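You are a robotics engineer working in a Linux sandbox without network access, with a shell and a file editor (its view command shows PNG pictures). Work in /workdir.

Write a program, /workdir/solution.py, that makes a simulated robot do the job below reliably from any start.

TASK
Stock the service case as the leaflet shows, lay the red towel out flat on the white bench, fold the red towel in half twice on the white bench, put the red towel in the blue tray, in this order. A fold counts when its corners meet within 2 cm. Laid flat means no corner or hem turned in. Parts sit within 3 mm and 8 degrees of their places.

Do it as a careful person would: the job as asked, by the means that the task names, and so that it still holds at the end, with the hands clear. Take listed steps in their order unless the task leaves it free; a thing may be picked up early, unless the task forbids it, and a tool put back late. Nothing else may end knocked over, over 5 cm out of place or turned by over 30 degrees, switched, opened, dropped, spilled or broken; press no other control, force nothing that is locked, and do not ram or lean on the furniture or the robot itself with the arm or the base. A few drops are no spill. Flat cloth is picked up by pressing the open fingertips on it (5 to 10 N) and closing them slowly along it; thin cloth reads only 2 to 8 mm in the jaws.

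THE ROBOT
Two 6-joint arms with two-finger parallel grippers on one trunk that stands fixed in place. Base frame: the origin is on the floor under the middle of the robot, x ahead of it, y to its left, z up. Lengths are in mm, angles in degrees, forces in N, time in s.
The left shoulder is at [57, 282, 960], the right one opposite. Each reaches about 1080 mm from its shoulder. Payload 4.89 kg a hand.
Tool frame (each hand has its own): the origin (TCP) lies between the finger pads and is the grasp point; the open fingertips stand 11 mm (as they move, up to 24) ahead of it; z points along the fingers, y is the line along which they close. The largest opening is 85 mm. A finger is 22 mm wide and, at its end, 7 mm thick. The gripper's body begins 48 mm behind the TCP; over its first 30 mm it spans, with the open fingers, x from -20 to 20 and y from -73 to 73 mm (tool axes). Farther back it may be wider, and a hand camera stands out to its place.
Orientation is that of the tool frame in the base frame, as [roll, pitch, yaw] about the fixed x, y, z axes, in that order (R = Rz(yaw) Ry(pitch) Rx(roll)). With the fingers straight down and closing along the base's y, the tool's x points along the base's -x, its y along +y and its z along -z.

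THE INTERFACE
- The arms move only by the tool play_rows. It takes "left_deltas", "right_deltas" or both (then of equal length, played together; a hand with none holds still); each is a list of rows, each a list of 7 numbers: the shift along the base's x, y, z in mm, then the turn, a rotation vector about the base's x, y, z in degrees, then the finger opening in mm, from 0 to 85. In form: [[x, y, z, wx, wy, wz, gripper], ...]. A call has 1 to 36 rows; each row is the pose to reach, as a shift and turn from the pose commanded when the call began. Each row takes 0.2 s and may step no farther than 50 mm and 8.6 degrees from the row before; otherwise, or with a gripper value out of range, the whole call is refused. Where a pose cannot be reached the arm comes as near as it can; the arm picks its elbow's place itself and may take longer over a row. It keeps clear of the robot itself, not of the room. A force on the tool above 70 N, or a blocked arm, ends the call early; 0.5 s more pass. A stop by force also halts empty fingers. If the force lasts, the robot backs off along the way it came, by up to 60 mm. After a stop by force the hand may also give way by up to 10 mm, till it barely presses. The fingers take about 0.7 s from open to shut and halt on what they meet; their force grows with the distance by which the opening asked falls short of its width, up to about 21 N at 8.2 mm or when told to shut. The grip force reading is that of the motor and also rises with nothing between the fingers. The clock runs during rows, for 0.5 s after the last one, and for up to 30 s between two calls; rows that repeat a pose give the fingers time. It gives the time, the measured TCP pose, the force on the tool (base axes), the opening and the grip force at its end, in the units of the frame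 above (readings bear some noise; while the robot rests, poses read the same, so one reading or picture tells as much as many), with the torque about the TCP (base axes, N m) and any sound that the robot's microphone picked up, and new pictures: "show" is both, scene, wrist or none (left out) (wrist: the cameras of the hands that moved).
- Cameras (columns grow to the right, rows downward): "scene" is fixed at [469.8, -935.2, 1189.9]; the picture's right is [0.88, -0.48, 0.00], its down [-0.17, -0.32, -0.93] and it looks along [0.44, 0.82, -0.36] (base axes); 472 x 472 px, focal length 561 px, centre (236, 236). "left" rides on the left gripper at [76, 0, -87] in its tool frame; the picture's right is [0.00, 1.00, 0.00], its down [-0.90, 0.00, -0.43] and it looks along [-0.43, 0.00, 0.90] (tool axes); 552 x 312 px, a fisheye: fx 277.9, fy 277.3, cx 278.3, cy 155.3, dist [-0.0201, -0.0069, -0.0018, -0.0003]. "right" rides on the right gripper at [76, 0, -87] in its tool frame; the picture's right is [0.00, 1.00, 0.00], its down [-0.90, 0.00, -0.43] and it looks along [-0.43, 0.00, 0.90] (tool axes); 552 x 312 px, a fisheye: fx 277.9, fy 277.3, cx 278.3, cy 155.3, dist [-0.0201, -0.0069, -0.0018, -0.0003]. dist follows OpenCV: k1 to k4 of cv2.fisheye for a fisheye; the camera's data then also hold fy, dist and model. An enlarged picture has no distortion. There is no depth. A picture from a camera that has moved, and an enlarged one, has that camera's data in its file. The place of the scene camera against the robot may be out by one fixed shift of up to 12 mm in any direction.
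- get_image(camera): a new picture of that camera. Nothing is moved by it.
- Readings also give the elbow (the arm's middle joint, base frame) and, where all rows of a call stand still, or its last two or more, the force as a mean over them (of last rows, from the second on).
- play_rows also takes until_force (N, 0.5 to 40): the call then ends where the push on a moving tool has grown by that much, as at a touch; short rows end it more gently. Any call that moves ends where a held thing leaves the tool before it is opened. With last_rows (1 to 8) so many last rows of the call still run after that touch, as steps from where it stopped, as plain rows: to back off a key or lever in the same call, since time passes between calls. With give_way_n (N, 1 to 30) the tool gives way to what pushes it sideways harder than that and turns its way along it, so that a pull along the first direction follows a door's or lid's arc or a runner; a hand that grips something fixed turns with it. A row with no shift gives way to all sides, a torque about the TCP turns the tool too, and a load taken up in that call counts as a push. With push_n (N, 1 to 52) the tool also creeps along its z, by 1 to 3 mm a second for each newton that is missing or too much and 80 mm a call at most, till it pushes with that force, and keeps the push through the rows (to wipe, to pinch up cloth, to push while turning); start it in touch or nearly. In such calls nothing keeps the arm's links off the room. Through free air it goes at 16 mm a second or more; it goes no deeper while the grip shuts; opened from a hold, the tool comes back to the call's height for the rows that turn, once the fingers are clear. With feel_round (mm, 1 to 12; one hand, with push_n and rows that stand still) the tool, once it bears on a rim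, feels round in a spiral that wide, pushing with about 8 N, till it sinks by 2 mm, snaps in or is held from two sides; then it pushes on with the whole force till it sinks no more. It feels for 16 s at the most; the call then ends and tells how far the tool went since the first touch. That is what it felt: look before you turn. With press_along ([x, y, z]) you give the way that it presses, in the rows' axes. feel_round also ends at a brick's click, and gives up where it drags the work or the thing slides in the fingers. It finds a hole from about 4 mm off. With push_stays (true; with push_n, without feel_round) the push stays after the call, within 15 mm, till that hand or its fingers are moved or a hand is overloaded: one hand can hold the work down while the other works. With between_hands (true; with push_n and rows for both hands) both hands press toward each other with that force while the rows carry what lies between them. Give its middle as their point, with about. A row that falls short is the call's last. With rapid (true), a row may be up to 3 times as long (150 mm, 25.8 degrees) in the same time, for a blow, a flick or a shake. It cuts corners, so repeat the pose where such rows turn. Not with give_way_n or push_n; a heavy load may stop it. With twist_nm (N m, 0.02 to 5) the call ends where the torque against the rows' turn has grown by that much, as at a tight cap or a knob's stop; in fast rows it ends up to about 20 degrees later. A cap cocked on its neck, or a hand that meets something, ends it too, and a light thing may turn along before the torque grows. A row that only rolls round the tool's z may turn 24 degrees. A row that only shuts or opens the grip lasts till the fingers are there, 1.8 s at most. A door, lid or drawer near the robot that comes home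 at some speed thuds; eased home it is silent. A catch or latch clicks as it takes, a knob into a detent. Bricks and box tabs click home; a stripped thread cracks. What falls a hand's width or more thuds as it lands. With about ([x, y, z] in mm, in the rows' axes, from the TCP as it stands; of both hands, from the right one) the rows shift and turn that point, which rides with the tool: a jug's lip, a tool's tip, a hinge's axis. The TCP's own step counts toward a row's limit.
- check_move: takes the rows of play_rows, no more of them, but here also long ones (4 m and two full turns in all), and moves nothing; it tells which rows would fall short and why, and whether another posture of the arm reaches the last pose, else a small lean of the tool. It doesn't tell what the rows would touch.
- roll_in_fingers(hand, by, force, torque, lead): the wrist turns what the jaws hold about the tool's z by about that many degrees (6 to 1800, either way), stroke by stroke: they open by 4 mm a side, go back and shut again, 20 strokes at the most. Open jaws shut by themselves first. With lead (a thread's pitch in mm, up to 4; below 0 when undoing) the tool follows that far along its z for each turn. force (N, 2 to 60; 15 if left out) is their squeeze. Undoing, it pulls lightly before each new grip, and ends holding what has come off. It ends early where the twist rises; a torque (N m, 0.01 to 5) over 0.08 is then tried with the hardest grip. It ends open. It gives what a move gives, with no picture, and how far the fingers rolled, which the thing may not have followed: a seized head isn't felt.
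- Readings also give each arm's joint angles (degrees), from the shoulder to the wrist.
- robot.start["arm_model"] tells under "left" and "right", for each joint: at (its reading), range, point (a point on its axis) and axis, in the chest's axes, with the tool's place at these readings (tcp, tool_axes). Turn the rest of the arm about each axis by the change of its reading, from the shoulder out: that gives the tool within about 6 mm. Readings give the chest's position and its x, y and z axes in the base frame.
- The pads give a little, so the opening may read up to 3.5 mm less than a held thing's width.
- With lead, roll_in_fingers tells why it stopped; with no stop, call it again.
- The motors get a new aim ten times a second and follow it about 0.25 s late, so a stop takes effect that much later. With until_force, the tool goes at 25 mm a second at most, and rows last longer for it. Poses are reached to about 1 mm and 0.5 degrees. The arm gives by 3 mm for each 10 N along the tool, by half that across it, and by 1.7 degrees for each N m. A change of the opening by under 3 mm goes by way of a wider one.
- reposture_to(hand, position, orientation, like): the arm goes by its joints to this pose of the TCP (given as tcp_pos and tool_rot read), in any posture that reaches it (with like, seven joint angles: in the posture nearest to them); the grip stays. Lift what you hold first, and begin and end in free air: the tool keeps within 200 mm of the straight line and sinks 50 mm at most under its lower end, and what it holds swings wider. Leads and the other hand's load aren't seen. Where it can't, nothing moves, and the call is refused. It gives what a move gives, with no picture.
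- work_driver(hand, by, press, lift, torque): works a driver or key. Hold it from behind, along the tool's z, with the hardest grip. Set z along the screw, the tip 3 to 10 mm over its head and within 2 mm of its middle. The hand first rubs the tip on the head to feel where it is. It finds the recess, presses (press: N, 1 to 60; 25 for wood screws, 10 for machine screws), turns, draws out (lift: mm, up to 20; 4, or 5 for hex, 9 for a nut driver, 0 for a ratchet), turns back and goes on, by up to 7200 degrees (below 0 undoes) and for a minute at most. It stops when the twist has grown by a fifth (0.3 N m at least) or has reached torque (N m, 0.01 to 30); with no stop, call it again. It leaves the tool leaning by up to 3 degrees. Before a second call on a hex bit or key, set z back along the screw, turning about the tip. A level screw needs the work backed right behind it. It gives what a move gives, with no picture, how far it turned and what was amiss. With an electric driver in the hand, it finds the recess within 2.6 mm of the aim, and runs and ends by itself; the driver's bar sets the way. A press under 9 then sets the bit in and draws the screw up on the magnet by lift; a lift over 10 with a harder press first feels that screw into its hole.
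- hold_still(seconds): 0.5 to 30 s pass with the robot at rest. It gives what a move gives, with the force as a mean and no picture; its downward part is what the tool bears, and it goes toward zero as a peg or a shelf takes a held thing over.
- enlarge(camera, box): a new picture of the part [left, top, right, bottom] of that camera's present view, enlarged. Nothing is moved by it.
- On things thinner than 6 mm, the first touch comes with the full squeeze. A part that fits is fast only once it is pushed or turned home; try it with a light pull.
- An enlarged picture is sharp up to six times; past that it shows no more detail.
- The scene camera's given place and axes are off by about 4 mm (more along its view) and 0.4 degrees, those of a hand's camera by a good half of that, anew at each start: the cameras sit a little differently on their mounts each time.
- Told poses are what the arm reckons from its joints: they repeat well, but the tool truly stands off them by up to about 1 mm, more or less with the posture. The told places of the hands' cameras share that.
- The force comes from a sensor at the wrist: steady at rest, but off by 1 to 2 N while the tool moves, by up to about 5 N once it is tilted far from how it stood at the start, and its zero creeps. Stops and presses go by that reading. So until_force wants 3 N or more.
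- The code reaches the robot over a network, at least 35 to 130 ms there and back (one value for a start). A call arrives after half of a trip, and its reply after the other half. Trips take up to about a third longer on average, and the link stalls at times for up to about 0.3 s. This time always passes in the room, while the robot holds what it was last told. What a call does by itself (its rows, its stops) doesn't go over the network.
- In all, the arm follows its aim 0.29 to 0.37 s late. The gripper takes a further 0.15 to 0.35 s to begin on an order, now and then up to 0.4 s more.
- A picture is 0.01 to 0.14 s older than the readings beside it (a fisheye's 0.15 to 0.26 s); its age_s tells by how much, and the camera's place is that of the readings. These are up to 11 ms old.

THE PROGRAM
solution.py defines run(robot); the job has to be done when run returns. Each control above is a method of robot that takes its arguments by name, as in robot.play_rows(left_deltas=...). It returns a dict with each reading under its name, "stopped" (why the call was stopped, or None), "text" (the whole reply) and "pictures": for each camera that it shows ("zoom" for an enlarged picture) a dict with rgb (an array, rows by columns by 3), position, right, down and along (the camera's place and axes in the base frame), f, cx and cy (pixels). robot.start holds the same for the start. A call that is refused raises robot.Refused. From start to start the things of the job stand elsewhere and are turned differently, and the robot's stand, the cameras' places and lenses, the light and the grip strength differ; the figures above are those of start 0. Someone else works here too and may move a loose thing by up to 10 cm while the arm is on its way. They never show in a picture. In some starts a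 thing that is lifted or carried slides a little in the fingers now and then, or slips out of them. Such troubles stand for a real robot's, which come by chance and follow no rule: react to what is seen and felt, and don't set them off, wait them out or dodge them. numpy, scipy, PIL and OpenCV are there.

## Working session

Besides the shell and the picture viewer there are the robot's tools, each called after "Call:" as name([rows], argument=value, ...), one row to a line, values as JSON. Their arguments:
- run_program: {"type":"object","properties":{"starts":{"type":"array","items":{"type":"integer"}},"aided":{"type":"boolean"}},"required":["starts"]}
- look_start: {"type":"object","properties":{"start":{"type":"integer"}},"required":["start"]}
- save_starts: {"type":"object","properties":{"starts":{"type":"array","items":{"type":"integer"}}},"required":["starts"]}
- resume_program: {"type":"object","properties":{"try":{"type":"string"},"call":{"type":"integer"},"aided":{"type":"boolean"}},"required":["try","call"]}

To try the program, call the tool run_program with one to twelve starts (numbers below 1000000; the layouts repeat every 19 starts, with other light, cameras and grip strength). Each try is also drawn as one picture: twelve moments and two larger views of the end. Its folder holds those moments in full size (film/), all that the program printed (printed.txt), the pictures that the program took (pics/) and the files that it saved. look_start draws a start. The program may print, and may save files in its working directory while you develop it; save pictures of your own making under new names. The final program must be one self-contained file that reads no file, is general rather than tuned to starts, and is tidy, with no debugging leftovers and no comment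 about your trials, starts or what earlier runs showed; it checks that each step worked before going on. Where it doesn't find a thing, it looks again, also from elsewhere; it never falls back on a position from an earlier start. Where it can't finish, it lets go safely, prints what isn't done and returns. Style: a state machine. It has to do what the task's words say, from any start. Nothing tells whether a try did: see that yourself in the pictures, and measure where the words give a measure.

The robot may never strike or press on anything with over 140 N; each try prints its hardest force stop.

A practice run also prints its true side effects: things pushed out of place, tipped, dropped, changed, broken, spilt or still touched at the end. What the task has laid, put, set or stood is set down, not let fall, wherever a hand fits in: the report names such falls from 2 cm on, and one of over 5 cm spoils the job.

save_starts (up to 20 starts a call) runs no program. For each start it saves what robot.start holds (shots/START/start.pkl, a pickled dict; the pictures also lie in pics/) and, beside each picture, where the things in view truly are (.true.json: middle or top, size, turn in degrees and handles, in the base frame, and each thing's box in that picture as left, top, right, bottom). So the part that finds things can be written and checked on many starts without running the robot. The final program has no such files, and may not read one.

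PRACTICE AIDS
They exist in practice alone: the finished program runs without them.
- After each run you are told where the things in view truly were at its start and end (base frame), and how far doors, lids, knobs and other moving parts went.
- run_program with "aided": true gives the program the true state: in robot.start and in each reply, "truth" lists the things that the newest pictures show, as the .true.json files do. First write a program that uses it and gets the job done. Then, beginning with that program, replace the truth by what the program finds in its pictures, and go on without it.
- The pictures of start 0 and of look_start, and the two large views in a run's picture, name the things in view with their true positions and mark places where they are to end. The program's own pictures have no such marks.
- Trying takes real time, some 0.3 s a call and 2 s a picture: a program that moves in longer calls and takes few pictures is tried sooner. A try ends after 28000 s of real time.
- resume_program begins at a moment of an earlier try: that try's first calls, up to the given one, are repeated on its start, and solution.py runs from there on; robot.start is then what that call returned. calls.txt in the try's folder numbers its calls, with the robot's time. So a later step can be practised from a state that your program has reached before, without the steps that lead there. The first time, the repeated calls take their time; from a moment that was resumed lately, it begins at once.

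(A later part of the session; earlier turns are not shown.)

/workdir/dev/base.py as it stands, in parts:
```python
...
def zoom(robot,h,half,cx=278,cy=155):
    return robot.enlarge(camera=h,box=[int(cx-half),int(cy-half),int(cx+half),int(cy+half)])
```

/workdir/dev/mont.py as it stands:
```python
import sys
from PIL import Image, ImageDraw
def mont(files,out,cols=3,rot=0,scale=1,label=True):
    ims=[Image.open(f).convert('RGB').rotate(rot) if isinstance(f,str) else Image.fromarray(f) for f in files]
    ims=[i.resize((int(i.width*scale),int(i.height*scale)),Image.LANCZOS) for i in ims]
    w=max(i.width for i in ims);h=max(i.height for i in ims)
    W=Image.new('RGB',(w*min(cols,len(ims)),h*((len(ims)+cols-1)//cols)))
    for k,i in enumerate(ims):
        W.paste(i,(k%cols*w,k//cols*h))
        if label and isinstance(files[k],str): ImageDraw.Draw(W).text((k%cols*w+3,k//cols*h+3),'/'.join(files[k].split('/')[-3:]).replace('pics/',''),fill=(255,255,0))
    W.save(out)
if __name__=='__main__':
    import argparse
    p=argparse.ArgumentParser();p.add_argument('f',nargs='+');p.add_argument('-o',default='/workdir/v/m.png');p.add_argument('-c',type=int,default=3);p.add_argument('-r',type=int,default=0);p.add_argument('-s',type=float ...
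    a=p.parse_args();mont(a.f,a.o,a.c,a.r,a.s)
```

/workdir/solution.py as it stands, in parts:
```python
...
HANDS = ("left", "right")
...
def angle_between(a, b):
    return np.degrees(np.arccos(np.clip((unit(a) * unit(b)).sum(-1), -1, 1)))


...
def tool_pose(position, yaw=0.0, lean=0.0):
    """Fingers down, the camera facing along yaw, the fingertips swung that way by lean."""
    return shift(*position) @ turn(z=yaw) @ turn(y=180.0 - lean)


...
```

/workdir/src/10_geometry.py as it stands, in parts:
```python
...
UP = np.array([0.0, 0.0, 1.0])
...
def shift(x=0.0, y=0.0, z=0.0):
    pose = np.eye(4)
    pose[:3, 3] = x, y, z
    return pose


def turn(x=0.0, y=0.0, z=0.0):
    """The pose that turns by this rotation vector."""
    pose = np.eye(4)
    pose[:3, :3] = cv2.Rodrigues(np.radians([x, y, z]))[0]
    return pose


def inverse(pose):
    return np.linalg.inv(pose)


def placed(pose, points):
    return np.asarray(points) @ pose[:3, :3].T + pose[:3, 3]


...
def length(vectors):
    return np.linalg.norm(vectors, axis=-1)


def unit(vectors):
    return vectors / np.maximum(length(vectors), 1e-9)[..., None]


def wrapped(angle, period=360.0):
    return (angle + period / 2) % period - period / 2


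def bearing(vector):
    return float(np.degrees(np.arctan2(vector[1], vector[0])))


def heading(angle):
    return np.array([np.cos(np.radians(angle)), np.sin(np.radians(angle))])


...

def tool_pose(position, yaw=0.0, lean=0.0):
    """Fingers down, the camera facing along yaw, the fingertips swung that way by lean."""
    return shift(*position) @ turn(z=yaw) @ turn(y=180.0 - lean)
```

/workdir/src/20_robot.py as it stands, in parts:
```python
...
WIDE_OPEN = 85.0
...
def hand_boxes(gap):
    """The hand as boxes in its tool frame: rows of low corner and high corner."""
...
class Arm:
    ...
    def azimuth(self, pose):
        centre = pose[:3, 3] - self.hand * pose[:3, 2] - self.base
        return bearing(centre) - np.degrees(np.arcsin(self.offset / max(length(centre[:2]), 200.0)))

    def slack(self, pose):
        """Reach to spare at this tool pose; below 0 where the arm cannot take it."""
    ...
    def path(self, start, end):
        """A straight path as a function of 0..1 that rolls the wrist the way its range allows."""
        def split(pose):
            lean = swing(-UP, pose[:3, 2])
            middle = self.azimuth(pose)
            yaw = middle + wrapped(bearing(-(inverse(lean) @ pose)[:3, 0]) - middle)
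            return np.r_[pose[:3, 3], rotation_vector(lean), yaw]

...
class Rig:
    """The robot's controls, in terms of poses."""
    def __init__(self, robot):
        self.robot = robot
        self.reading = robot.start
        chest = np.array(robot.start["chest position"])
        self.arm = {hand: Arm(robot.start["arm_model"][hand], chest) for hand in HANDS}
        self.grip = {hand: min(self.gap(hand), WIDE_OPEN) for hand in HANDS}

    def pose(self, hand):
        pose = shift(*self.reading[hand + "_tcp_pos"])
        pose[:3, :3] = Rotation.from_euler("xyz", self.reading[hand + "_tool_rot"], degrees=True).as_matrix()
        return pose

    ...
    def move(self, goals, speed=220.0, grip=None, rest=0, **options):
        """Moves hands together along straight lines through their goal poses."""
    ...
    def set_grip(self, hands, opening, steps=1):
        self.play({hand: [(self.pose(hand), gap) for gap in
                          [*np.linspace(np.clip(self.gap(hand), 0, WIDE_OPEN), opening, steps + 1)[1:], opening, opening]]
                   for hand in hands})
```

```bash
cd /workdir && cat > src/30_shapes.py <<'EOF'
# ---------------------------------------------------------------- the things

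def spaced(low, high, step):
    count = max(int(round((high - low) / step)), 1)
    return low + (np.arange(count) + 0.5) * (high - low) / count


def ring(radius, step):
    angles = spaced(0, 2 * np.pi, min(step / radius, 0.5))
    return np.c_[np.cos(angles), np.sin(angles), 0 * angles]


@dataclass
class Round:
    """An upright cylinder or blunt cone, maybe bored through."""
    colour: str
    bottom: float
    top: float
    radius: float
    top_radius: float = None
    bore: float = 0.0
    at: tuple = (0.0, 0.0)
    footed: bool = True

    def __post_init__(self):
        self.top_radius = self.top_radius or self.radius
        self.origin = np.append(self.at, 0.0)

    def radius_at(self, z):
        return np.interp(z, [self.bottom, self.top], [self.radius, self.top_radius])

    def depth(self, points):
        r, z = length(points[..., :2] - self.at), points[..., 2]
        depth = np.minimum(self.radius_at(z) - r, np.minimum(z - self.bottom, self.top - z))
        return np.minimum(depth, r - self.bore) if self.bore else depth

    def edges(self, eye, step):
        rims = [(self.top_radius, self.top), (self.bore, self.top), (self.radius * self.footed, self.bottom)]
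        for radius, z in rims:
            if radius:
                out = ring(radius, step)
                yield self.origin + radius * out + z * UP, np.cross(UP, out)
        taper = (self.top_radius - self.radius) / (self.top - self.bottom)
        cosine = (self.radius + taper * (eye[2] - self.bottom)) / max(length(eye[:2] - self.at), 1e-6)
        if abs(cosine) < 0.9:
            foreshortening = length(unit(eye - self.origin)[:2])
            z = spaced(self.bottom, self.top, step / foreshortening)[:, None]
            for side in (1, -1):
                out = np.append(heading(bearing(eye[:2] - self.at) + side * np.degrees(np.arccos(cosine))), 0)
                yield self.origin + self.radius_at(z) * out + z * UP, unit(taper * out + UP) + 0 * z

    def skin(self, step):
        for z in spaced(self.bottom, self.top, step):
            yield self.origin + self.radius_at(z) * ring(self.radius_at(z), step) + z * UP
        for outer, z in ((self.top_radius, self.top), (self.radius, self.bottom)):
            for radius in spaced(self.bore, outer, step):
                yield self.origin + radius * ring(radius, step) + z * UP


@dataclass
class Block:
    """An upright box with blunt corners, or only its four walls."""
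    colour: str
    bottom: float
    top: float
    half: tuple
    wall: float = 0.0
    at: tuple = (0.0, 0.0)
    footed: bool = True
    corner: float = 0.5

    def depth(self, points):
        inward, z = (self.half - np.abs(points[..., :2] - self.at)).min(-1), points[..., 2]
        depth = np.minimum(inward, np.minimum(z - self.bottom, self.top - z))
        return np.minimum(depth, self.wall - inward) if self.wall else depth

    def frame(self, inset, z, step):
        for axis, side in itertools.product((0, 1), (1, -1)):
            reach = self.half[axis] - max(inset, self.corner)
            along = spaced(-reach, reach, step)[:, None]
            middle = np.append(self.at, z) + side * (self.half[1 - axis] - inset) * np.eye(3)[1 - axis]
            yield middle + along * np.eye(3)[axis], np.eye(3)[axis] + 0 * along

    def edges(self, eye, step):
        yield from self.frame(0, self.top, step)
        if self.wall:
            yield from self.frame(self.wall, self.top, step)
        if self.footed:
            yield from self.frame(0, self.bottom, step)
            z = spaced(self.bottom, self.top, step / max(length(unit(eye)[:2]), 0.1))[:, None]
            for signs in itertools.product((1, -1), repeat=2):
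                yield np.append(np.multiply(signs, self.half) + self.at, 0) + z * UP, UP + 0 * z

    def skin(self, step):
        levels = [(0, z) for z in spaced(self.bottom, self.top, step)]
        levels += itertools.product(spaced(0, self.wall or min(self.half), step), (self.top, self.bottom))
        for inset, z in levels:
            yield from (points for points, _ in self.frame(inset, z, step))


class Shape:
    """A rigid thing made of Rounds and Blocks; its origin is the middle of its foot."""

    def __init__(self, *pieces, step=1.5):
        self.pieces, self.step = pieces, step
        skins = [np.vstack(list(piece.skin(2.5 * step))) for piece in pieces]
        points = np.vstack(skins)
        outside = self.depth(points) < 0.1
        self.points = points[outside]
        self.colours = np.repeat([piece.colour for piece in pieces], [len(s) for s in skins])[outside]
        self.height = max(piece.top for piece in pieces)
        self.size = length(np.ptp(self.points, axis=0))

    def depth(self, points):
        return np.max([piece.depth(points) for piece in self.pieces], axis=0)

    def hides(self, points, eye):
        """Which points, given in the shape's frame, the shape hides from the eye."""
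        rays = unit(eye - points)
        box = np.array([[self.points.min(0), self.points.max(0)]])
        near, far = (t[0] for t in ray_spans(box, points, rays))
        near = np.maximum(near, 0)
        hidden = far > near
        steps = near[hidden, None] + (far - near)[hidden, None] * np.linspace(0.01, 1, 30) ** 1.5
        hidden[hidden] = (self.depth(points[hidden, None] + rays[hidden, None] * steps[..., None]) > 0.1).any(1)
        return hidden

    def edges(self, eye):
        lines = [line for piece in self.pieces for line in piece.edges(eye, self.step)]
        return np.vstack([line[0] for line in lines]), np.vstack([line[1] for line in lines])


def ray_spans(boxes, starts, rays):
    """Where each ray enters and leaves each box."""
    spans = (boxes[:, :, None] - starts) / np.where(np.abs(rays) < 1e-9, 1e-9, rays)
    return spans.min(1).max(-1), spans.max(1).min(-1)


@dataclass(eq=False)
class Part:
    name: str
    shape: Shape
    seat: tuple = None        # where its foot belongs in the case
    mark: tuple = None        # the colour to spot it by, and that colour's height
    grip_height: float = 0.0  # of the fingertips over its foot
    period: float = 0.0       # the turn after which it looks the same; 0 if any
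    boxy: bool = False
    pose: np.ndarray = field(default=None, repr=False)


CASE_FLOOR, CASE_SHOULDER, CASE_RIM = 5.0, 17.0, 22.0
COLUMN, ROW = 64.0, 47.0


def leaflet():
    """The parts in the order of the leaflet's steps, with their seats as it shows them from above."""
    return [
        Part("swab tube", Shape(Round("green", 0, 71, 9.5), Round("white", 71, 82, 10)),
             (COLUMN, ROW, CASE_FLOOR), ("green", 35), 30),
        Part("rod oil bottle", Shape(Round("white", 0, 47, 13), Round("white", 47, 54, 13, 6.8, footed=False),
                                     Round("red", 54, 63, 6.5), Round("red", 63, 76, 6.5, 1.8, footed=False)),
             (0, ROW, CASE_FLOOR), ("red", 63), 20),
        Part("belt carton", Shape(Block("blue", 0, 70, (25, 11))),
             (-COLUMN, ROW, CASE_FLOOR), ("blue", 40), 30, 180, True),
        Part("fuse carton", Shape(Block("orange", 0, 40, (18, 9))),
             (COLUMN, 0, CASE_FLOOR), ("orange", 22), 18, 180, True),
        Part("grease pot", Shape(Round("red", 0, 26, 19), Round("red", 26, 37, 19.8),
                                 Block("white", 37, 37.2, (14, 6), footed=False)),
             (0, 0, CASE_FLOOR), ("red", 20), 18, 180),
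        Part("spare feed motor", Shape(Round("steel", 0, 44, 15.4), Round("dark", 44, 47, 15.4),
                                       Round("brass", 50, 58, 6)),
             (-COLUMN, 0, CASE_FLOOR), ("brass", 55), 19),
        Part("small tape roll", Shape(Round("purple", 0, 19, 21.5, bore=14.2), Round("any", 0, 19, 14.2, bore=12.7)),
             (COLUMN, -ROW, CASE_SHOULDER), ("purple", 12), 2),
        Part("idler spring", Shape(Round("brass", 0, 42, 7.5, bore=6)),
             (0, -ROW, CASE_FLOOR), ("brass", 21), 10),
        Part("flanged idler", Shape(Round("white", 0, 2.5, 13, bore=3.5), Round("white", 2.5, 15.5, 10.5, bore=3.5),
                                    Round("white", 15.5, 18, 13, bore=3.5)),
             (-COLUMN, -ROW, CASE_SHOULDER), ("hole", 18), 1.5),
    ]


def cup(column, row, bore):
    return Round("dark", CASE_FLOOR, 21, bore + 2.6, bore=bore, at=(column * COLUMN, row * ROW), footed=False)


def bay(column, row, half):
    return Block("dark", CASE_FLOOR, 21, tuple(np.add(half, 2.8)), 2.8, (column * COLUMN, row * ROW), False, 3)


def peg(column, top, radius):
    return Round("dark", CASE_FLOOR, top, radius, at=(column * COLUMN, -ROW), footed=False)


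CASE = Shape(Block("brass", 0, CASE_RIM, (103, 78), 3, footed=False, corner=10),
             cup(1, 1, 10.3), cup(0, 1, 13.8), cup(0, 0, 19.8), cup(-1, 0, 16.3),
             bay(-1, 1, (25.7, 11.7)), bay(1, 0, (18.7, 9.7)),
             peg(1, CASE_SHOULDER, 19), peg(1, 31, 12.1), peg(0, 32, 4.6), peg(-1, CASE_SHOULDER, 8.8), peg(-1, 31, 3),
             step=3.0)
SPRING_STAND = Shape(Round("orange", 0, 6, 16), Round("any", 6, 17, 4, footed=False))
TRAY = Shape(Block("blue", 0, 30, (115, 95), 4, footed=False, corner=14), step=5.0)
BENCH_HALF = (335.0, 600.0)
BENCH = Shape(Block("any", -30, 0, BENCH_HALF, footed=False), step=10.0)


EOF
cat > src/40_vision.py <<'EOF'
# ---------------------------------------------------------------- seeing

EDGE_BINS = 8
HUES = {"red": (-22, 12, 0.35), "orange": (9, 32, 0.45), "brass": (28, 62, 0.4), "green": (100, 170, 0.3),
        "blue": (195, 240, 0.4), "purple": (242, 300, 0.18)}


class View:
    """One undistorted picture and the camera that took it."""

    def __init__(self, picture, tool, gap, mount, balance):
        self.rgb = np.asarray(picture["rgb"], np.float32) * np.float32(balance)
        self.f, self.centre = picture["f"], np.array([picture["cx"], picture["cy"]]) - 0.5
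        self.told = shift(*picture["position"])
        self.told[:3, :3] = Rotation.from_matrix(
            np.array([picture["right"], picture["down"], picture["along"]]).T).as_matrix()
        self.pose = self.told @ mount
        self.tool, self.gap = tool, gap
        self.smooth = cv2.GaussianBlur(self.rgb, (0, 0), 1.0)
        self.masks, self.edge_maps = {}, None

    def pixels(self, points):
        """Pixels of points in the camera's own frame."""
        return points[..., :2] / np.maximum(points[..., 2:], 1.0) * self.f + self.centre

    def project(self, points):
        return self.pixels(placed(inverse(self.pose), points))

    def on_plane(self, pixels, z):
        flat = (np.asarray(pixels, float) - self.centre) / self.f
        rays = np.concatenate([flat, np.ones_like(flat[..., :1])], -1) @ self.pose[:3, :3].T
        return self.pose[:3, 3] + rays * (z - self.pose[2, 3]) / np.minimum(rays[..., 2:], -1e-3)

    def frames(self, pixels, margin=3):
        return ((pixels > margin) & (pixels < np.array(self.rgb.shape[1::-1]) - 1 - margin)).all(-1)

    def index(self, pixels):
        whole = np.clip(np.round(pixels), 0, np.array(self.rgb.shape[1::-1]) - 1).astype(int)
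        return whole[..., 1], whole[..., 0]

    def shows(self, points, things=()):
        """Which points are in the picture, hidden neither by the hand nor by things (shape, pose)."""
        eye = self.pose[:3, 3]
        local, local_eye = placed(inverse(self.tool), points), placed(inverse(self.tool), eye)
        near, far = ray_spans(hand_boxes(self.gap)[:-1], local_eye, local - local_eye)
        shown = self.frames(self.project(points)) & ~((near < far) & (near < 0.99) & (far > 0)).any(0)
        for shape, pose in things:
            shown[shown] = ~shape.hides(placed(inverse(pose), points[shown]), placed(inverse(pose), eye))
        return shown

    def mask(self, colour):
        if colour not in self.masks:
            hue, saturation, value = cv2.split(cv2.cvtColor(self.smooth / 255, cv2.COLOR_RGB2HSV))
            if colour in HUES:
                low, high, least = HUES[colour]
                found = ((hue - low) % 360 < high - low) & (saturation > least) & (saturation * value > 0.055)
            elif colour == "hole":
                size = int(14 * self.f / 250) | 1
                around = cv2.morphologyEx(value, cv2.MORPH_CLOSE, np.ones((size, size), np.uint8))
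                found = (value < 0.72 * around) & (around > 0.3) & (saturation * value < 0.12)
            else:
                found = {"white": (saturation < 0.3) & (value > 0.2), "steel": (saturation < 0.4) & (value > 0.15),
                         "dark": (value < 0.5) & (saturation * value < 0.12), "any": value >= 0}[colour]
            self.masks[colour] = found
        return self.masks[colour]

    def blobs(self, colour, z, least, most):
        """Middles of the patches of a colour, taken to lie at height z, whose areas are within limits."""
        mask = cv2.morphologyEx(self.mask(colour).astype(np.uint8), cv2.MORPH_CLOSE, np.ones((3, 3), np.uint8))
        _, _, stats, middles = cv2.connectedComponentsWithStats(mask)
        points = self.on_plane(middles[1:], z)
        areas = stats[1:, cv2.CC_STAT_AREA] * (placed(inverse(self.pose), points)[:, 2] / self.f) ** 2
        return points[(areas > least) & (areas < most) & self.shows(points)]

    def edge_distances(self):
        """For each direction of the edge normal, the distance in pixels to the nearest such edge."""
        if self.edge_maps is None:
            dx, dy = cv2.Sobel(self.smooth, cv2.CV_32F, 1, 0), cv2.Sobel(self.smooth, cv2.CV_32F, 0, 1)
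            channel = (dx * dx + dy * dy).argmax(-1)[..., None]
            dx, dy = (np.take_along_axis(d, channel, -1)[..., 0] * 8 for d in (dx, dy))
            grain = max(np.percentile(np.hypot(dx, dy), 40), 28.0)
            edges = cv2.Canny(dx.astype(np.int16), dy.astype(np.int16), 2.5 * grain, 4.5 * grain, L2gradient=True) > 0
            angle = np.degrees(np.arctan2(dy, dx))
            self.edge_maps = np.array([
                cv2.distanceTransform(np.uint8(~(edges & (np.abs(wrapped(angle - k * 180 / EDGE_BINS, 180)) < 22))),
                                      cv2.DIST_L2, 3) for k in range(EDGE_BINS)])
        return self.edge_maps

    def outline(self, shape, pose, others=()):
        """The edge points of a shape that this view shows, and their directions, in the shape's frame."""
        points, directions = shape.edges(placed(inverse(pose), self.pose[:3, 3]))
        shown = self.shows(placed(pose, points), [(shape, pose), *others])
        return points[shown], directions[shown]

    def edge_offsets(self, pixels, normals, reach):
        """How far along its normal each pixel is from a clear edge; NaN where there is none."""
        steps = np.arange(-np.ceil(reach) - 1.5, np.ceil(reach) + 1.6, 0.5)
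        lines = np.float32(pixels[:, None] + normals[:, None] * steps[:, None])
        profile = cv2.remap(self.smooth, lines[..., 0], lines[..., 1], cv2.INTER_CUBIC, None, cv2.BORDER_REPLICATE)
        slope = length(profile[:, 2:] - profile[:, :-2])
        before, middle, after = slope[:, :-2], slope[:, 1:-1], slope[:, 2:]
        merit = np.sqrt(middle) * ((middle >= before) & (middle > after) & (middle > 2.5))
        merit = merit * np.exp(-(steps[2:-2] / reach) ** 2)
        pick = np.arange(len(pixels)), merit.argmax(1)
        fine = 0.25 * (after[pick] - before[pick]) / np.maximum(2 * middle[pick] - before[pick] - after[pick], 1e-6)
        return np.where(merit[pick] > 0, steps[2:-2][pick[1]] + fine, np.nan)


def edge_match(shape, pose, shifts, views, slack, others=()):
    """For each shift of the pose, the share of the outline that lies within about slack of an edge."""
    total, count = np.zeros(len(shifts)), 0
    for view in views:
        points, directions = view.outline(shape, pose, others)
        if not len(points):
            continue
        thin = slice(None, None, len(points) // 200 + 1)
        seen = inverse(view.pose) @ pose
        points, ahead = placed(seen, points[thin]), placed(seen, points[thin] + directions[thin])
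        along = view.pixels(ahead) - view.pixels(points)
        bins = np.round(np.arctan2(along[:, 0], -along[:, 1]) / np.pi * EDGE_BINS).astype(int) % EDGE_BINS
        pixels = view.pixels(points + (shifts @ view.pose[:3, :3])[:, None])
        distances = view.edge_distances()[(bins, *view.index(pixels))]
        total += np.exp(-(np.minimum(distances, 99) / np.hypot(slack * view.f / points[:, 2], 1.3)) ** 2).sum(1)
        count += len(points)
    return total / max(count, 25)


def colour_match(shape, pose, views, others=()):
    """How well the shape's colours agree with the pictures, 0 to 1, each colour counting alike."""
    hits = {colour: [] for colour in set(shape.colours)}
    points = placed(pose, shape.points)
    for view in views:
        shown = view.shows(points, [(shape, pose), *others])
        for colour, found in hits.items():
            found.extend(view.mask(colour)[view.index(view.project(points[shown & (shape.colours == colour)]))])
    shares = [np.mean(found) for found in hits.values() if len(found) > 3]
    return float(np.prod(shares) ** (1 / len(shares))) if shares else 0.0


def grid(reach, step):
    line = np.arange(-reach, reach + step / 2, step)
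    return np.array([(x, y, 0.0) for x in line for y in line])


def search(shape, guesses, views, reach, step, others=()):
    """The best of the guessed poses, each slid over the bench by up to reach. Returns (match, pose)."""
    shifts, best = grid(reach, step), (-1.0, None)
    for guess in guesses:
        match = edge_match(shape, guess, shifts, views, step, others)
        if match.max() > best[0]:
            best = match.max(), shift(*shifts[match.argmax()]) @ guess
    return best


def align(scene, spread, reaches=(3.0, 2.0, 1.2, 0.8, 0.6), others=(), start=None):
    """Fits unknowns so that outlines meet the edges in the pictures.

    scene(x) lists (shape, its pose, view, camera pose); spread is how far each unknown is expected to stray.
    """
    spread = np.asarray(spread, float)
    x = np.zeros(len(spread)) if start is None else np.array(start, float)
    for reach in reaches:
        nudged = [scene(x + 0.01 * step) for step in np.eye(len(x))]
        slopes, gaps = [np.zeros((0, len(x)))], [np.zeros(0)]
        for k, (shape, pose, view, camera) in enumerate(scene(x)):
            points, directions = view.outline(shape, pose, others)
            if not len(points):
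                continue
            seen = placed(inverse(camera) @ pose, points)
            pixels = view.pixels(seen)
            normals = unit(view.pixels(placed(inverse(camera) @ pose, points + directions)) - pixels)[:, ::-1] * (1, -1)
            window = max(reach * view.f / np.median(seen[:, 2]), 1.5)
            offsets = view.edge_offsets(pixels, normals, window)
            slope = np.stack([((view.pixels(placed(inverse(s[k][3]) @ s[k][1], points)) - pixels) * normals).sum(1)
                              for s in nudged], 1) / 0.01
            slopes.append(slope[~np.isnan(offsets)] / window)
            gaps.append(offsets[~np.isnan(offsets)] / window)
        slope, gap, step = np.vstack(slopes), np.concatenate(gaps), np.zeros(len(x))
        for width in (1.0, 0.6, 0.4, 0.3, 0.3):
            weight = 1 / (1 + ((gap - slope @ step) / width) ** 2) ** 2
            step = np.linalg.solve((slope.T * weight) @ slope + np.diag(spread ** -2),
                                   (slope.T * weight) @ gap - x / spread ** 2)
        x = x + step
    return x


def slid(pose, x):
    """A pose moved by x, y, z and turned about the upright through its origin."""
    return shift(*(pose[:3, 3] + x[:3])) @ turn(z=x[3]) @ shift(*-pose[:3, 3]) @ pose


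def refine(shape, pose, views, spread=(10, 10, 0.01, 20), others=(), reaches=(3.0, 2.0, 1.2, 0.8, 0.6)):
    """The exact pose of a thing that stands on the bench."""
    return slid(pose, align(lambda x: [(shape, slid(pose, x), v, v.pose) for v in views], spread, reaches, others))


def likeness(shape, pose, views, others=()):
    return edge_match(shape, pose, np.zeros((1, 3)), views, 0.6, others)[0] * colour_match(shape, pose, views, others)


EOF
cat > dev/lib.py <<'EOF'
import glob,json,sys,os,pickle
sys.path.insert(0,'/workdir/dev')
exec(compile(''.join(open(f).read() for f in sorted(glob.glob('/workdir/src/*.py'))),'/workdir/dev/_all.py','exec'))
open('/workdir/dev/_all.py','w').write(''.join(open(f).read() for f in sorted(glob.glob('/workdir/src/*.py'))))
from PIL import Image
from mont import mont
np.set_printoptions(precision=2,suppress=True,linewidth=170)
TOOLCAM=shift(76,0,-87); TOOLCAM[:3,:3]=np.array([[0,1,0],[-.9026,0,-.4305],[-.4305,0,.9026]]).T
def loadview(f,gap=85,mount=np.eye(4),balance=(1,1,1)):
    c=json.load(open(f[:-3]+'json')); c['rgb']=np.array(Image.open(f).convert('RGB'))
    v=View(c,None,gap,mount,balance); v.tool=v.told@inverse(TOOLCAM); v.file=f; return v
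def draw(v,items,scale=1,gamma=.8,others=(),crop=None):
    im=cv2.resize((255*np.clip(v.rgb/255.,0,1)**gamma).astype(np.uint8),None,fx=scale,fy=scale,interpolation=cv2.INTER_CUBIC)
    for shape,pose in items:
        for u in v.project(placed(pose,v.outline(shape,pose,others)[0])):
            x,y=np.round((u+.5)*scale-.5).astype(int); im[y:y+1+(scale>1.4),x:x+1+(scale>1.4)]=(0,255,255)
    return np.ascontiguousarray(im[::-1,::-1])
EOF
cat > dev/meas_parts.py <<'EOF'
from lib import *
from scipy.optimize import least_squares
Z=sorted(glob.glob('runs/004_start3/pics/*zoom.png'))
T={t['name']:t for t in json.load(open('shots/3/pics/000_scene.true.json'))['things']}
order=['belt carton','rod oil bottle','swab tube','spare feed motor','grease pot','fuse carton','flanged idler','idler spring','small tape roll','spring stand']
S={p.name:p.shape for p in leaflet()}; S['spring stand']=SPRING_STAND
ims=[]
for k,n in enumerate(order):
    t=T[n]; P=shift(*t['centre'][:2],740)@turn(z=t['yaw'])
    for f in Z[9+2*k:10+2*k]:
        v=loadview(f); m,Q=search(S[n],[P],[v],6,1); Q=refine(S[n],Q,[v],(5,5,3,3))
        print(n,(Q-P)[:3,3],round(m,2),round(likeness(S[n],Q,[v]),2),round(colour_match(S[n],Q,[v]),2))
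        if n!='belt carton' and n!='fuse carton': ims.append(draw(v,[(S[n],Q)],1.5)[:,190:-190])
mont(ims,'v/m.png',4)
EOF
PYTHONPATH=dev python3 dev/meas_parts.py
```

```text
Traceback (most recent call last):
  File "/workdir/dev/meas_parts.py", line 1, in <module>
    from lib import *
  File "/workdir/dev/lib.py", line 3, in <module>
    exec(compile(''.join(open(f).read() for f in sorted(glob.glob('/workdir/src/*.py'))),'/workdir/dev/_all.py','exec'))
    ~~~~^^^^^^^^^^^^^^^^^^^^^^^^^^^^^^^^^^^^^^^^^^^^^^^^^^^^^^^^^^^^^^^^^^^^^^^^^^^^^^^^^^^^^^^^^^^^^^^^^^^^^^^^^^^^^^^^
  File "/workdir/dev/_all.py", line 8, in <module>
    TOOLCAM=shift(76,0,-87); TOOLCAM[:3,:3]=np.array([[0,1,0],[-.9026,0,-.4305],[-.4305,0,.9026]]).T
    ^^^^^^^^^^
ModuleNotFoundError: No module named 'cv2'
```

View /workdir/v/m.png

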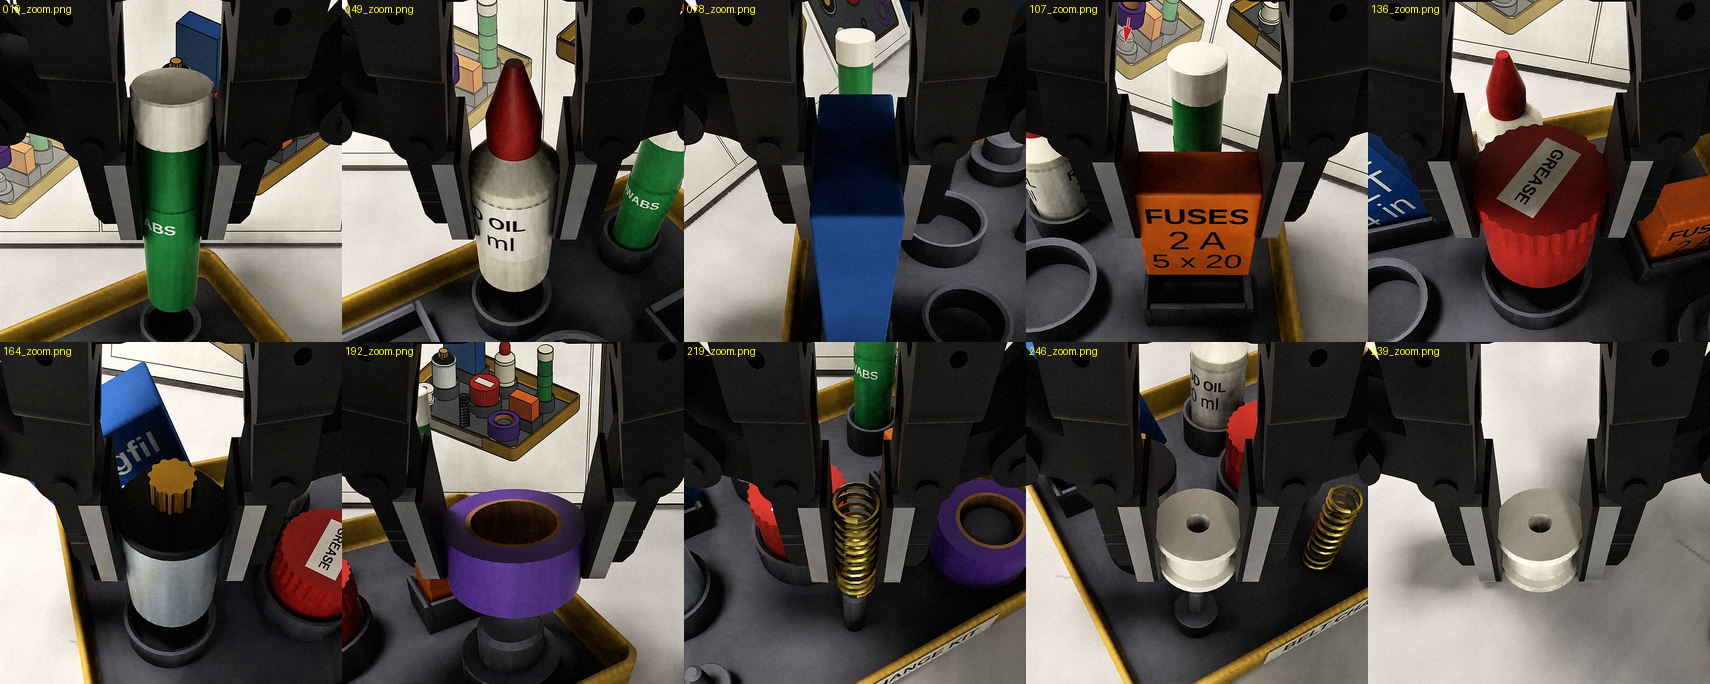

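```bash
cd /workdir && python3 dev/meas_parts.py
```

```text
belt carton [ 2.97 -0.13  2.51] 0.75 0.46 0.47
rod oil bottle [ 1.88 -0.64  3.66] 0.59 0.69 0.89
swab tube [ 4.17 -0.93  1.12] 0.87 0.8 0.91
spare feed motor [1.2  0.09 3.02] 0.75 0.85 0.98
grease pot [ 1.76 -0.72  2.59] 0.82 0.75 0.82
fuse carton [ 4.18 -0.85  2.12] 0.76 0.83 0.89
flanged idler [ 5.04 -0.55  1.78] 0.69 0.81 1.0
idler spring [ 7.77 -0.97 -1.12] 0.75 0.39 0.66
small tape roll [0.77 0.18 3.55] 0.76 0.92 0.95
spring stand [4.77 0.02 0.66] 0.95 0.89 0.98
```

View /workdir/v/m.png

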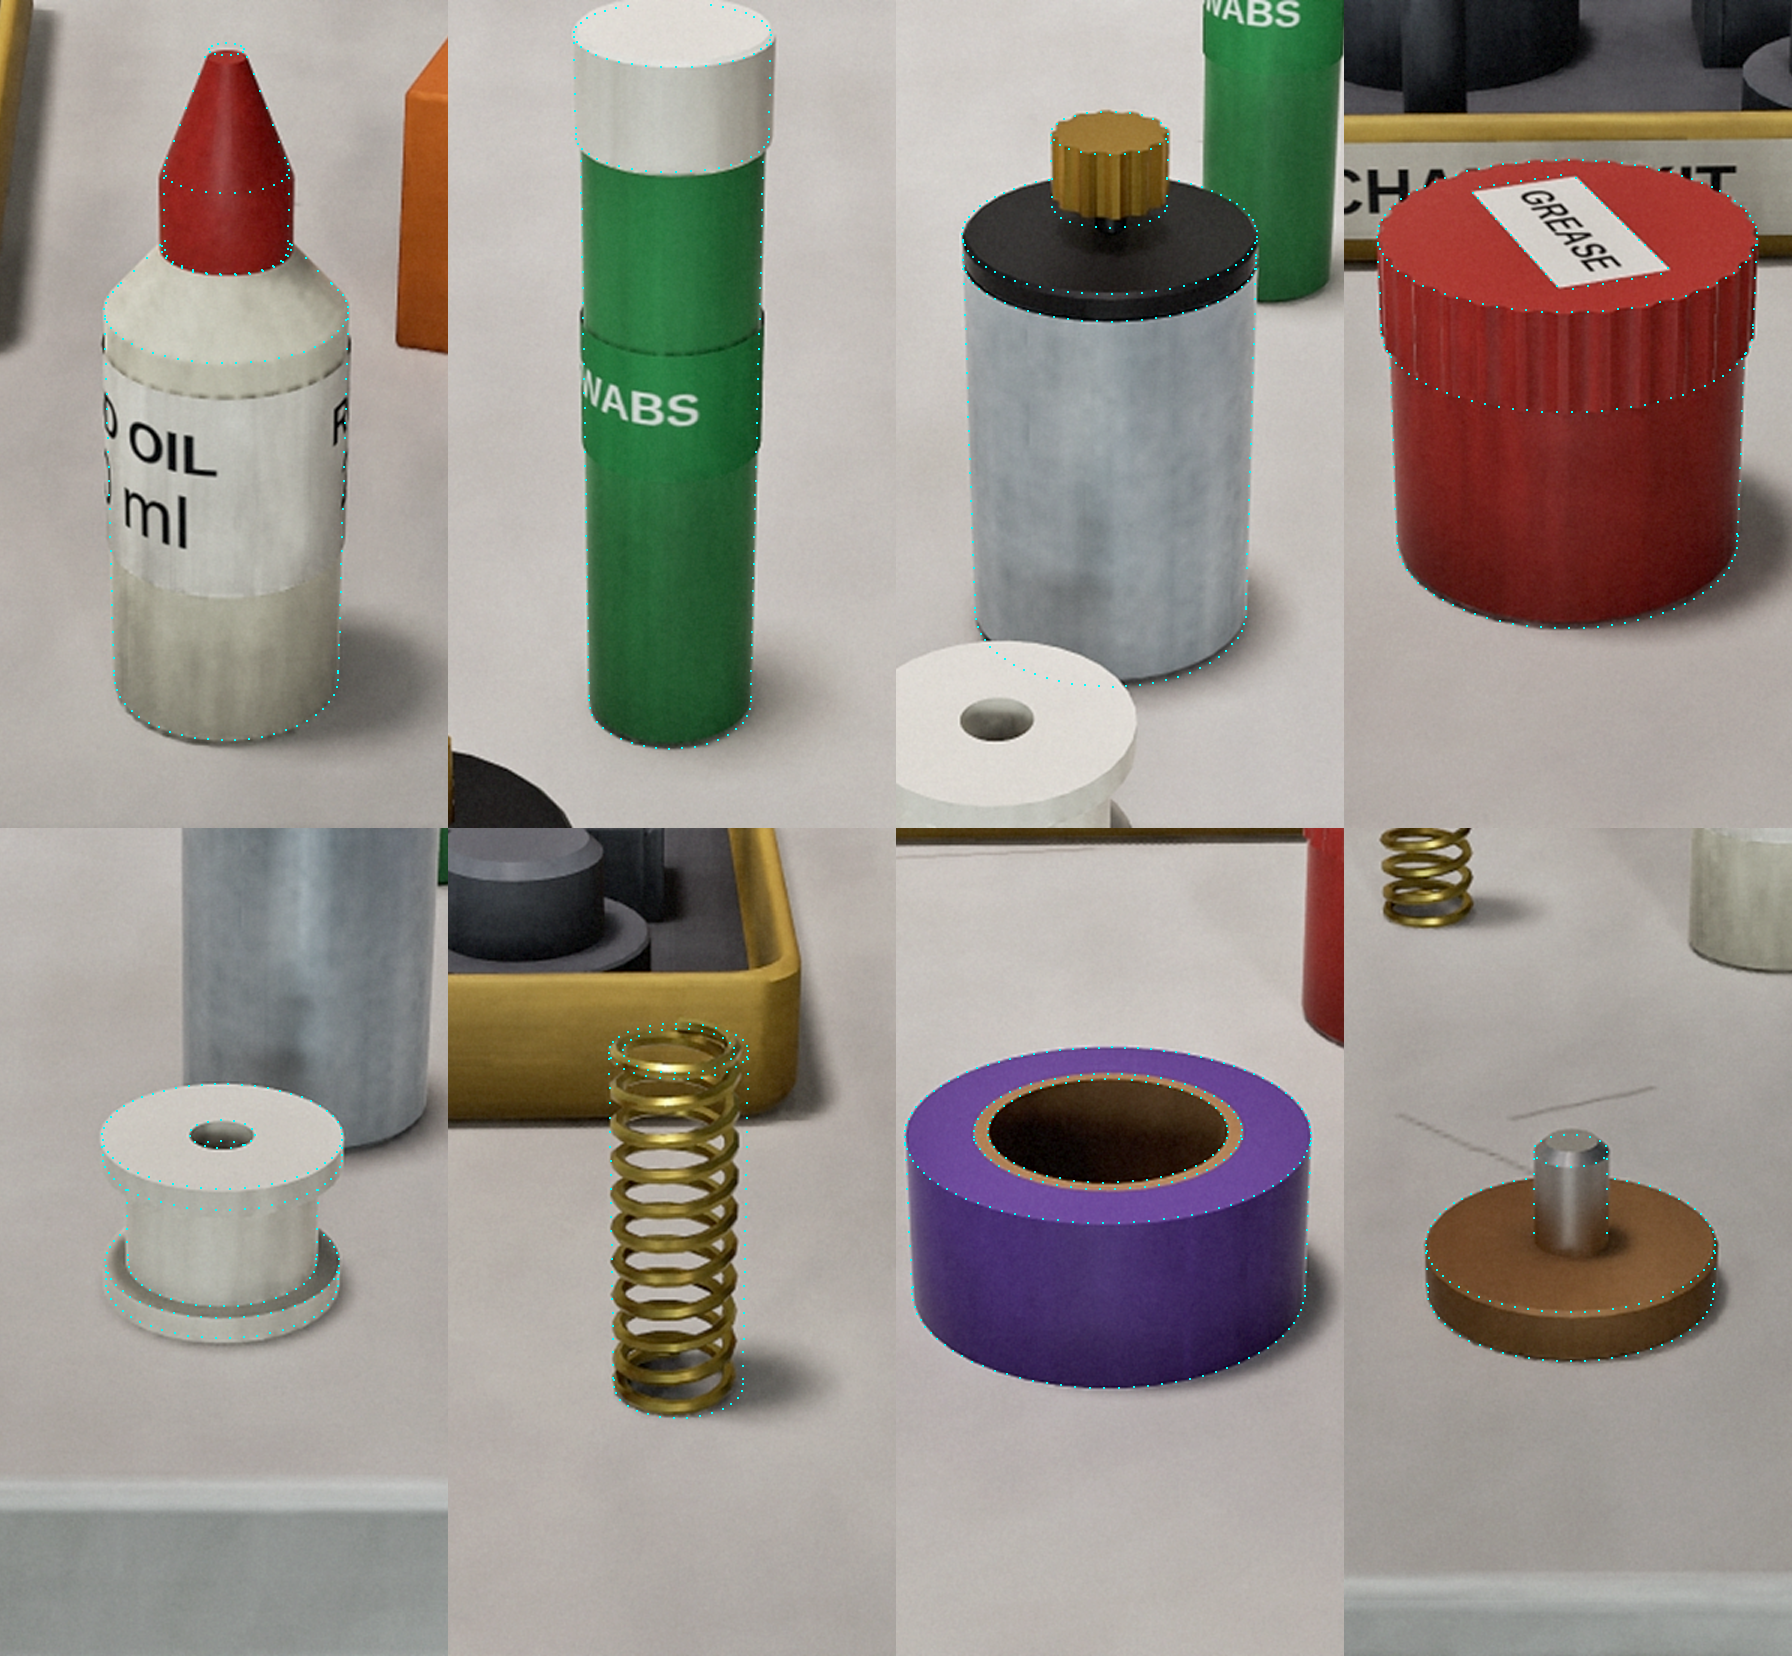

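```bash
cd /workdir && python3 - <<'EOF'
import re
s=open('src/30_shapes.py').read()
s=s.replace('Round("white", 0, 2.5, 13, bore=3.5), Round("white", 2.5, 15.5, 10.5, bore=3.5)','Round("white", 0, 3, 13, bore=3.5), Round("white", 3, 15, 10.5, bore=3.5)').replace('Round("white", 15.5, 18','Round("white", 15, 18').replace('Round("brass", 50, 58, 6)','Round("brass", 51, 58, 6)').replace('0, 42, 7.5, bore=6)','0, 41.5, 7.1, bore=5.6)')
open('src/30_shapes.py','w').write(s)
s=open('src/20_robot.py').read()
s=s.replace('''        self.grip = {hand: min(self.gap(hand), WIDE_OPEN) for hand in HANDS}
''','''        self.grip = {hand: min(self.gap(hand), WIDE_OPEN) for hand in HANDS}
        self.lens = robot.start["pictures"]
        self.mount = {hand: inverse(self.pose(hand)) @ camera_pose(self.lens[hand]) for hand in HANDS}
        self.mount_error = {hand: np.eye(4) for hand in HANDS}
        self.balance = {hand: white_balance(self.lens[hand]["rgb"]) for hand in HANDS}
''')
s=s.rstrip('\n')+'''

    def look(self, hand, box):
        """An enlarged picture of a part of the hand camera's view."""
        picture = self.robot.enlarge(camera=hand, box=[int(v) for v in box])["pictures"]["zoom"]
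        return View(picture, self.pose(hand), self.gap(hand), self.mount_error[hand], self.balance[hand])

    def look_at(self, hand, points, margin=15.0):
        """An enlarged picture that holds these points with a margin round them."""
        lens = self.lens[hand]
        seen = placed(inverse(self.pose(hand) @ self.mount[hand]), np.reshape(points, (-1, 3)))
        angle = np.radians(angle_between(seen, UP))
        angle = angle * np.polyval([*lens["dist"][::-1], 1], angle ** 2)
        pixels = unit(seen[:, :2]) * angle[:, None] * lens["f"] + (lens["cx"], lens["cy"])
        size = np.array(lens["rgb"].shape[1::-1])
        middle = np.clip((pixels.max(0) + pixels.min(0)) / 2, 30, size - 30)
        half = np.maximum(np.ptp(pixels, axis=0) / 2 + margin * lens["f"] / length(seen).mean(), 46)
        return self.look(hand, [*np.maximum(middle - half, 0), *np.minimum(middle + half, size)])


'''
open('src/20_robot.py','w').write(s)
s=open('src/40_vision.py').read()
s=s.replace('''class View:''','''def camera_pose(picture):
    pose = shift(*picture["position"])
    pose[:3, :3] = Rotation.from_matrix(np.array([picture["right"], picture["down"], picture["along"]]).T).as_matrix()
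    return pose


def white_balance(rgb):
    """Gains that turn the bright, pale part of a picture grey."""
    pixels = np.reshape(rgb, (-1, 3)).astype(float)
    pale = pixels[(np.ptp(pixels, axis=1) < 0.35 * pixels.max(1)) & (pixels.min(1) > np.median(pixels.min(1)))]
    return pale.mean() / pale.mean(0) if len(pale) else np.ones(3)


class View:''').replace('''        self.told = shift(*picture["position"])
        self.told[:3, :3] = Rotation.from_matrix(
            np.array([picture["right"], picture["down"], picture["along"]]).T).as_matrix()
        self.pose = self.told @ mount
''','''        self.told = camera_pose(picture)
        self.pose = self.told @ mount_error
''').replace('tool, gap, mount, balance','tool, gap, mount_error, balance')
open('src/40_vision.py','w').write(s)
EOF
cat > dev/hook.py <<'EOF'

# ---- development only: log every view
import pickle as _pk, json as _js
_LOG=open('views.jsonl','w'); _TAG=['']; _N=[0]
_look=Rig.look
def _logged(self,hand,box):
    v=_look(self,hand,box)
    import sys as _s
    f=_s._getframe(1); names=[]
    while f and len(names)<4:
        if not f.f_code.co_name.startswith(('<','look_at')): names.append(f.f_code.co_name)
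        f=f.f_back
    v.n=_N[0]
    _LOG.write(_js.dumps(dict(n=_N[0],tag=_TAG[0],by=names,hand=hand,t=self.reading['time'],tool=v.tool.tolist(),gap=v.gap,err=self.mount_error[hand].tolist(),bal=list(self.balance[hand])))+'\n'); _LOG.flush(); _N[0]+=1
    return v
Rig.look=_logged
EOF
cat > dev/collect.py <<'EOF'
def run(robot):
    rig=Rig(robot); T={t['name']:t for t in robot.start['truth']}
    _TAG[0]='survey'
    rows=[(680,0),(820,5),(880,25)]
    for ys,rr in (((130,-450),rows),((450,-130),rows[::-1])):
        for x,lean in rr:
            rig.move({h:tool_pose((x,y,1030),0,lean) for h,y in zip(HANDS,ys)},rest=1)
            for h,y in zip(HANDS,ys):
                if length(rig.pose(h)[:3,3]-(x,y,1030))>4: print('short',h,x,y,rig.arm[h].slack(tool_pose((x,y,1030),0,lean)))
                for box in([68,0,298,215],[258,0,488,215]): rig.look(h,box)
    _TAG[0]='calib'; H='right'; arm=rig.arm[H]
    c=np.array(T['service case']['centre']); az=arm.azimuth(tool_pose(c))
    for D,side in((130,-25),(240,25)):
        for lean in range(10,60,2):
            P=tool_pose(c,az+side,lean)@shift(z=-D)
            if arm.slack(P)>10: break
        print(D,lean)
        for roll in(-100,0,100)[::1 if D<200 else -1]:
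            rig.move({H:P@turn(z=roll)},rest=1)
            if length(rig.pose(H)[:3,3]-P[:3,3])>4: print('short',D,roll)
            rig.look_at(H,c+grid(100,100)*[1,1,0],10)
    _TAG[0]='pads'
    rig.move({H:tool_pose((750,-250,1000)),'left':tool_pose((750,100,1000))})
    for g in(85,45,15):
        rig.set_grip(HANDS,g); rig.move({h:rig.pose(h) for h in HANDS})
        for h in HANDS: rig.look_at(h,placed(rig.pose(h),hand_boxes(rig.gap(h))[[0,4]].reshape(-1,3)),10)
    _TAG[0]='close'
    for p in leaflet():
        c=np.array(T[p.name]['centre']); az=arm.azimuth(tool_pose(c))
        for lean in range(0,60,3):
            P=tool_pose((*c[:2],870),az,lean)
            if arm.slack(P)>5: break
        rig.move({H:P},grip=85,rest=1); rig.look_at(H,c,50)
EOF
cat >> dev/lib.py <<'EOF'
def loadrun(d,sel=None):
    Z=sorted(glob.glob(d+'/pics/*zoom.png'),key=lambda f:int(f.split('/')[-1].split('_')[0])); out=[]
    for l,f in zip(open(d+'/views.jsonl'),Z):
        m=json.loads(l)
        if sel and not sel(m): continue
        v=loadview(f,m['gap'],np.array(m['err']),m['bal']); v.tool=np.array(m['tool']); v.m=m; v.tag=m['tag']; v.hand=m['hand']; v.n=m['n']; out.append(v)
    return out
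def truth(s):
    T={}
    for f in glob.glob(f'/workdir/shots/{s%19}/pics/*.true.json'):
        for t in json.load(open(f))['things']: T[t['name']]=t
    return T
def tpose(t): return shift(*(t.get('centre') or t['top'])[:2],740)@turn(z=t['yaw'])
EOF
cat src/*.py dev/hook.py dev/collect.py > solution.py
```

```text
(no output)
```

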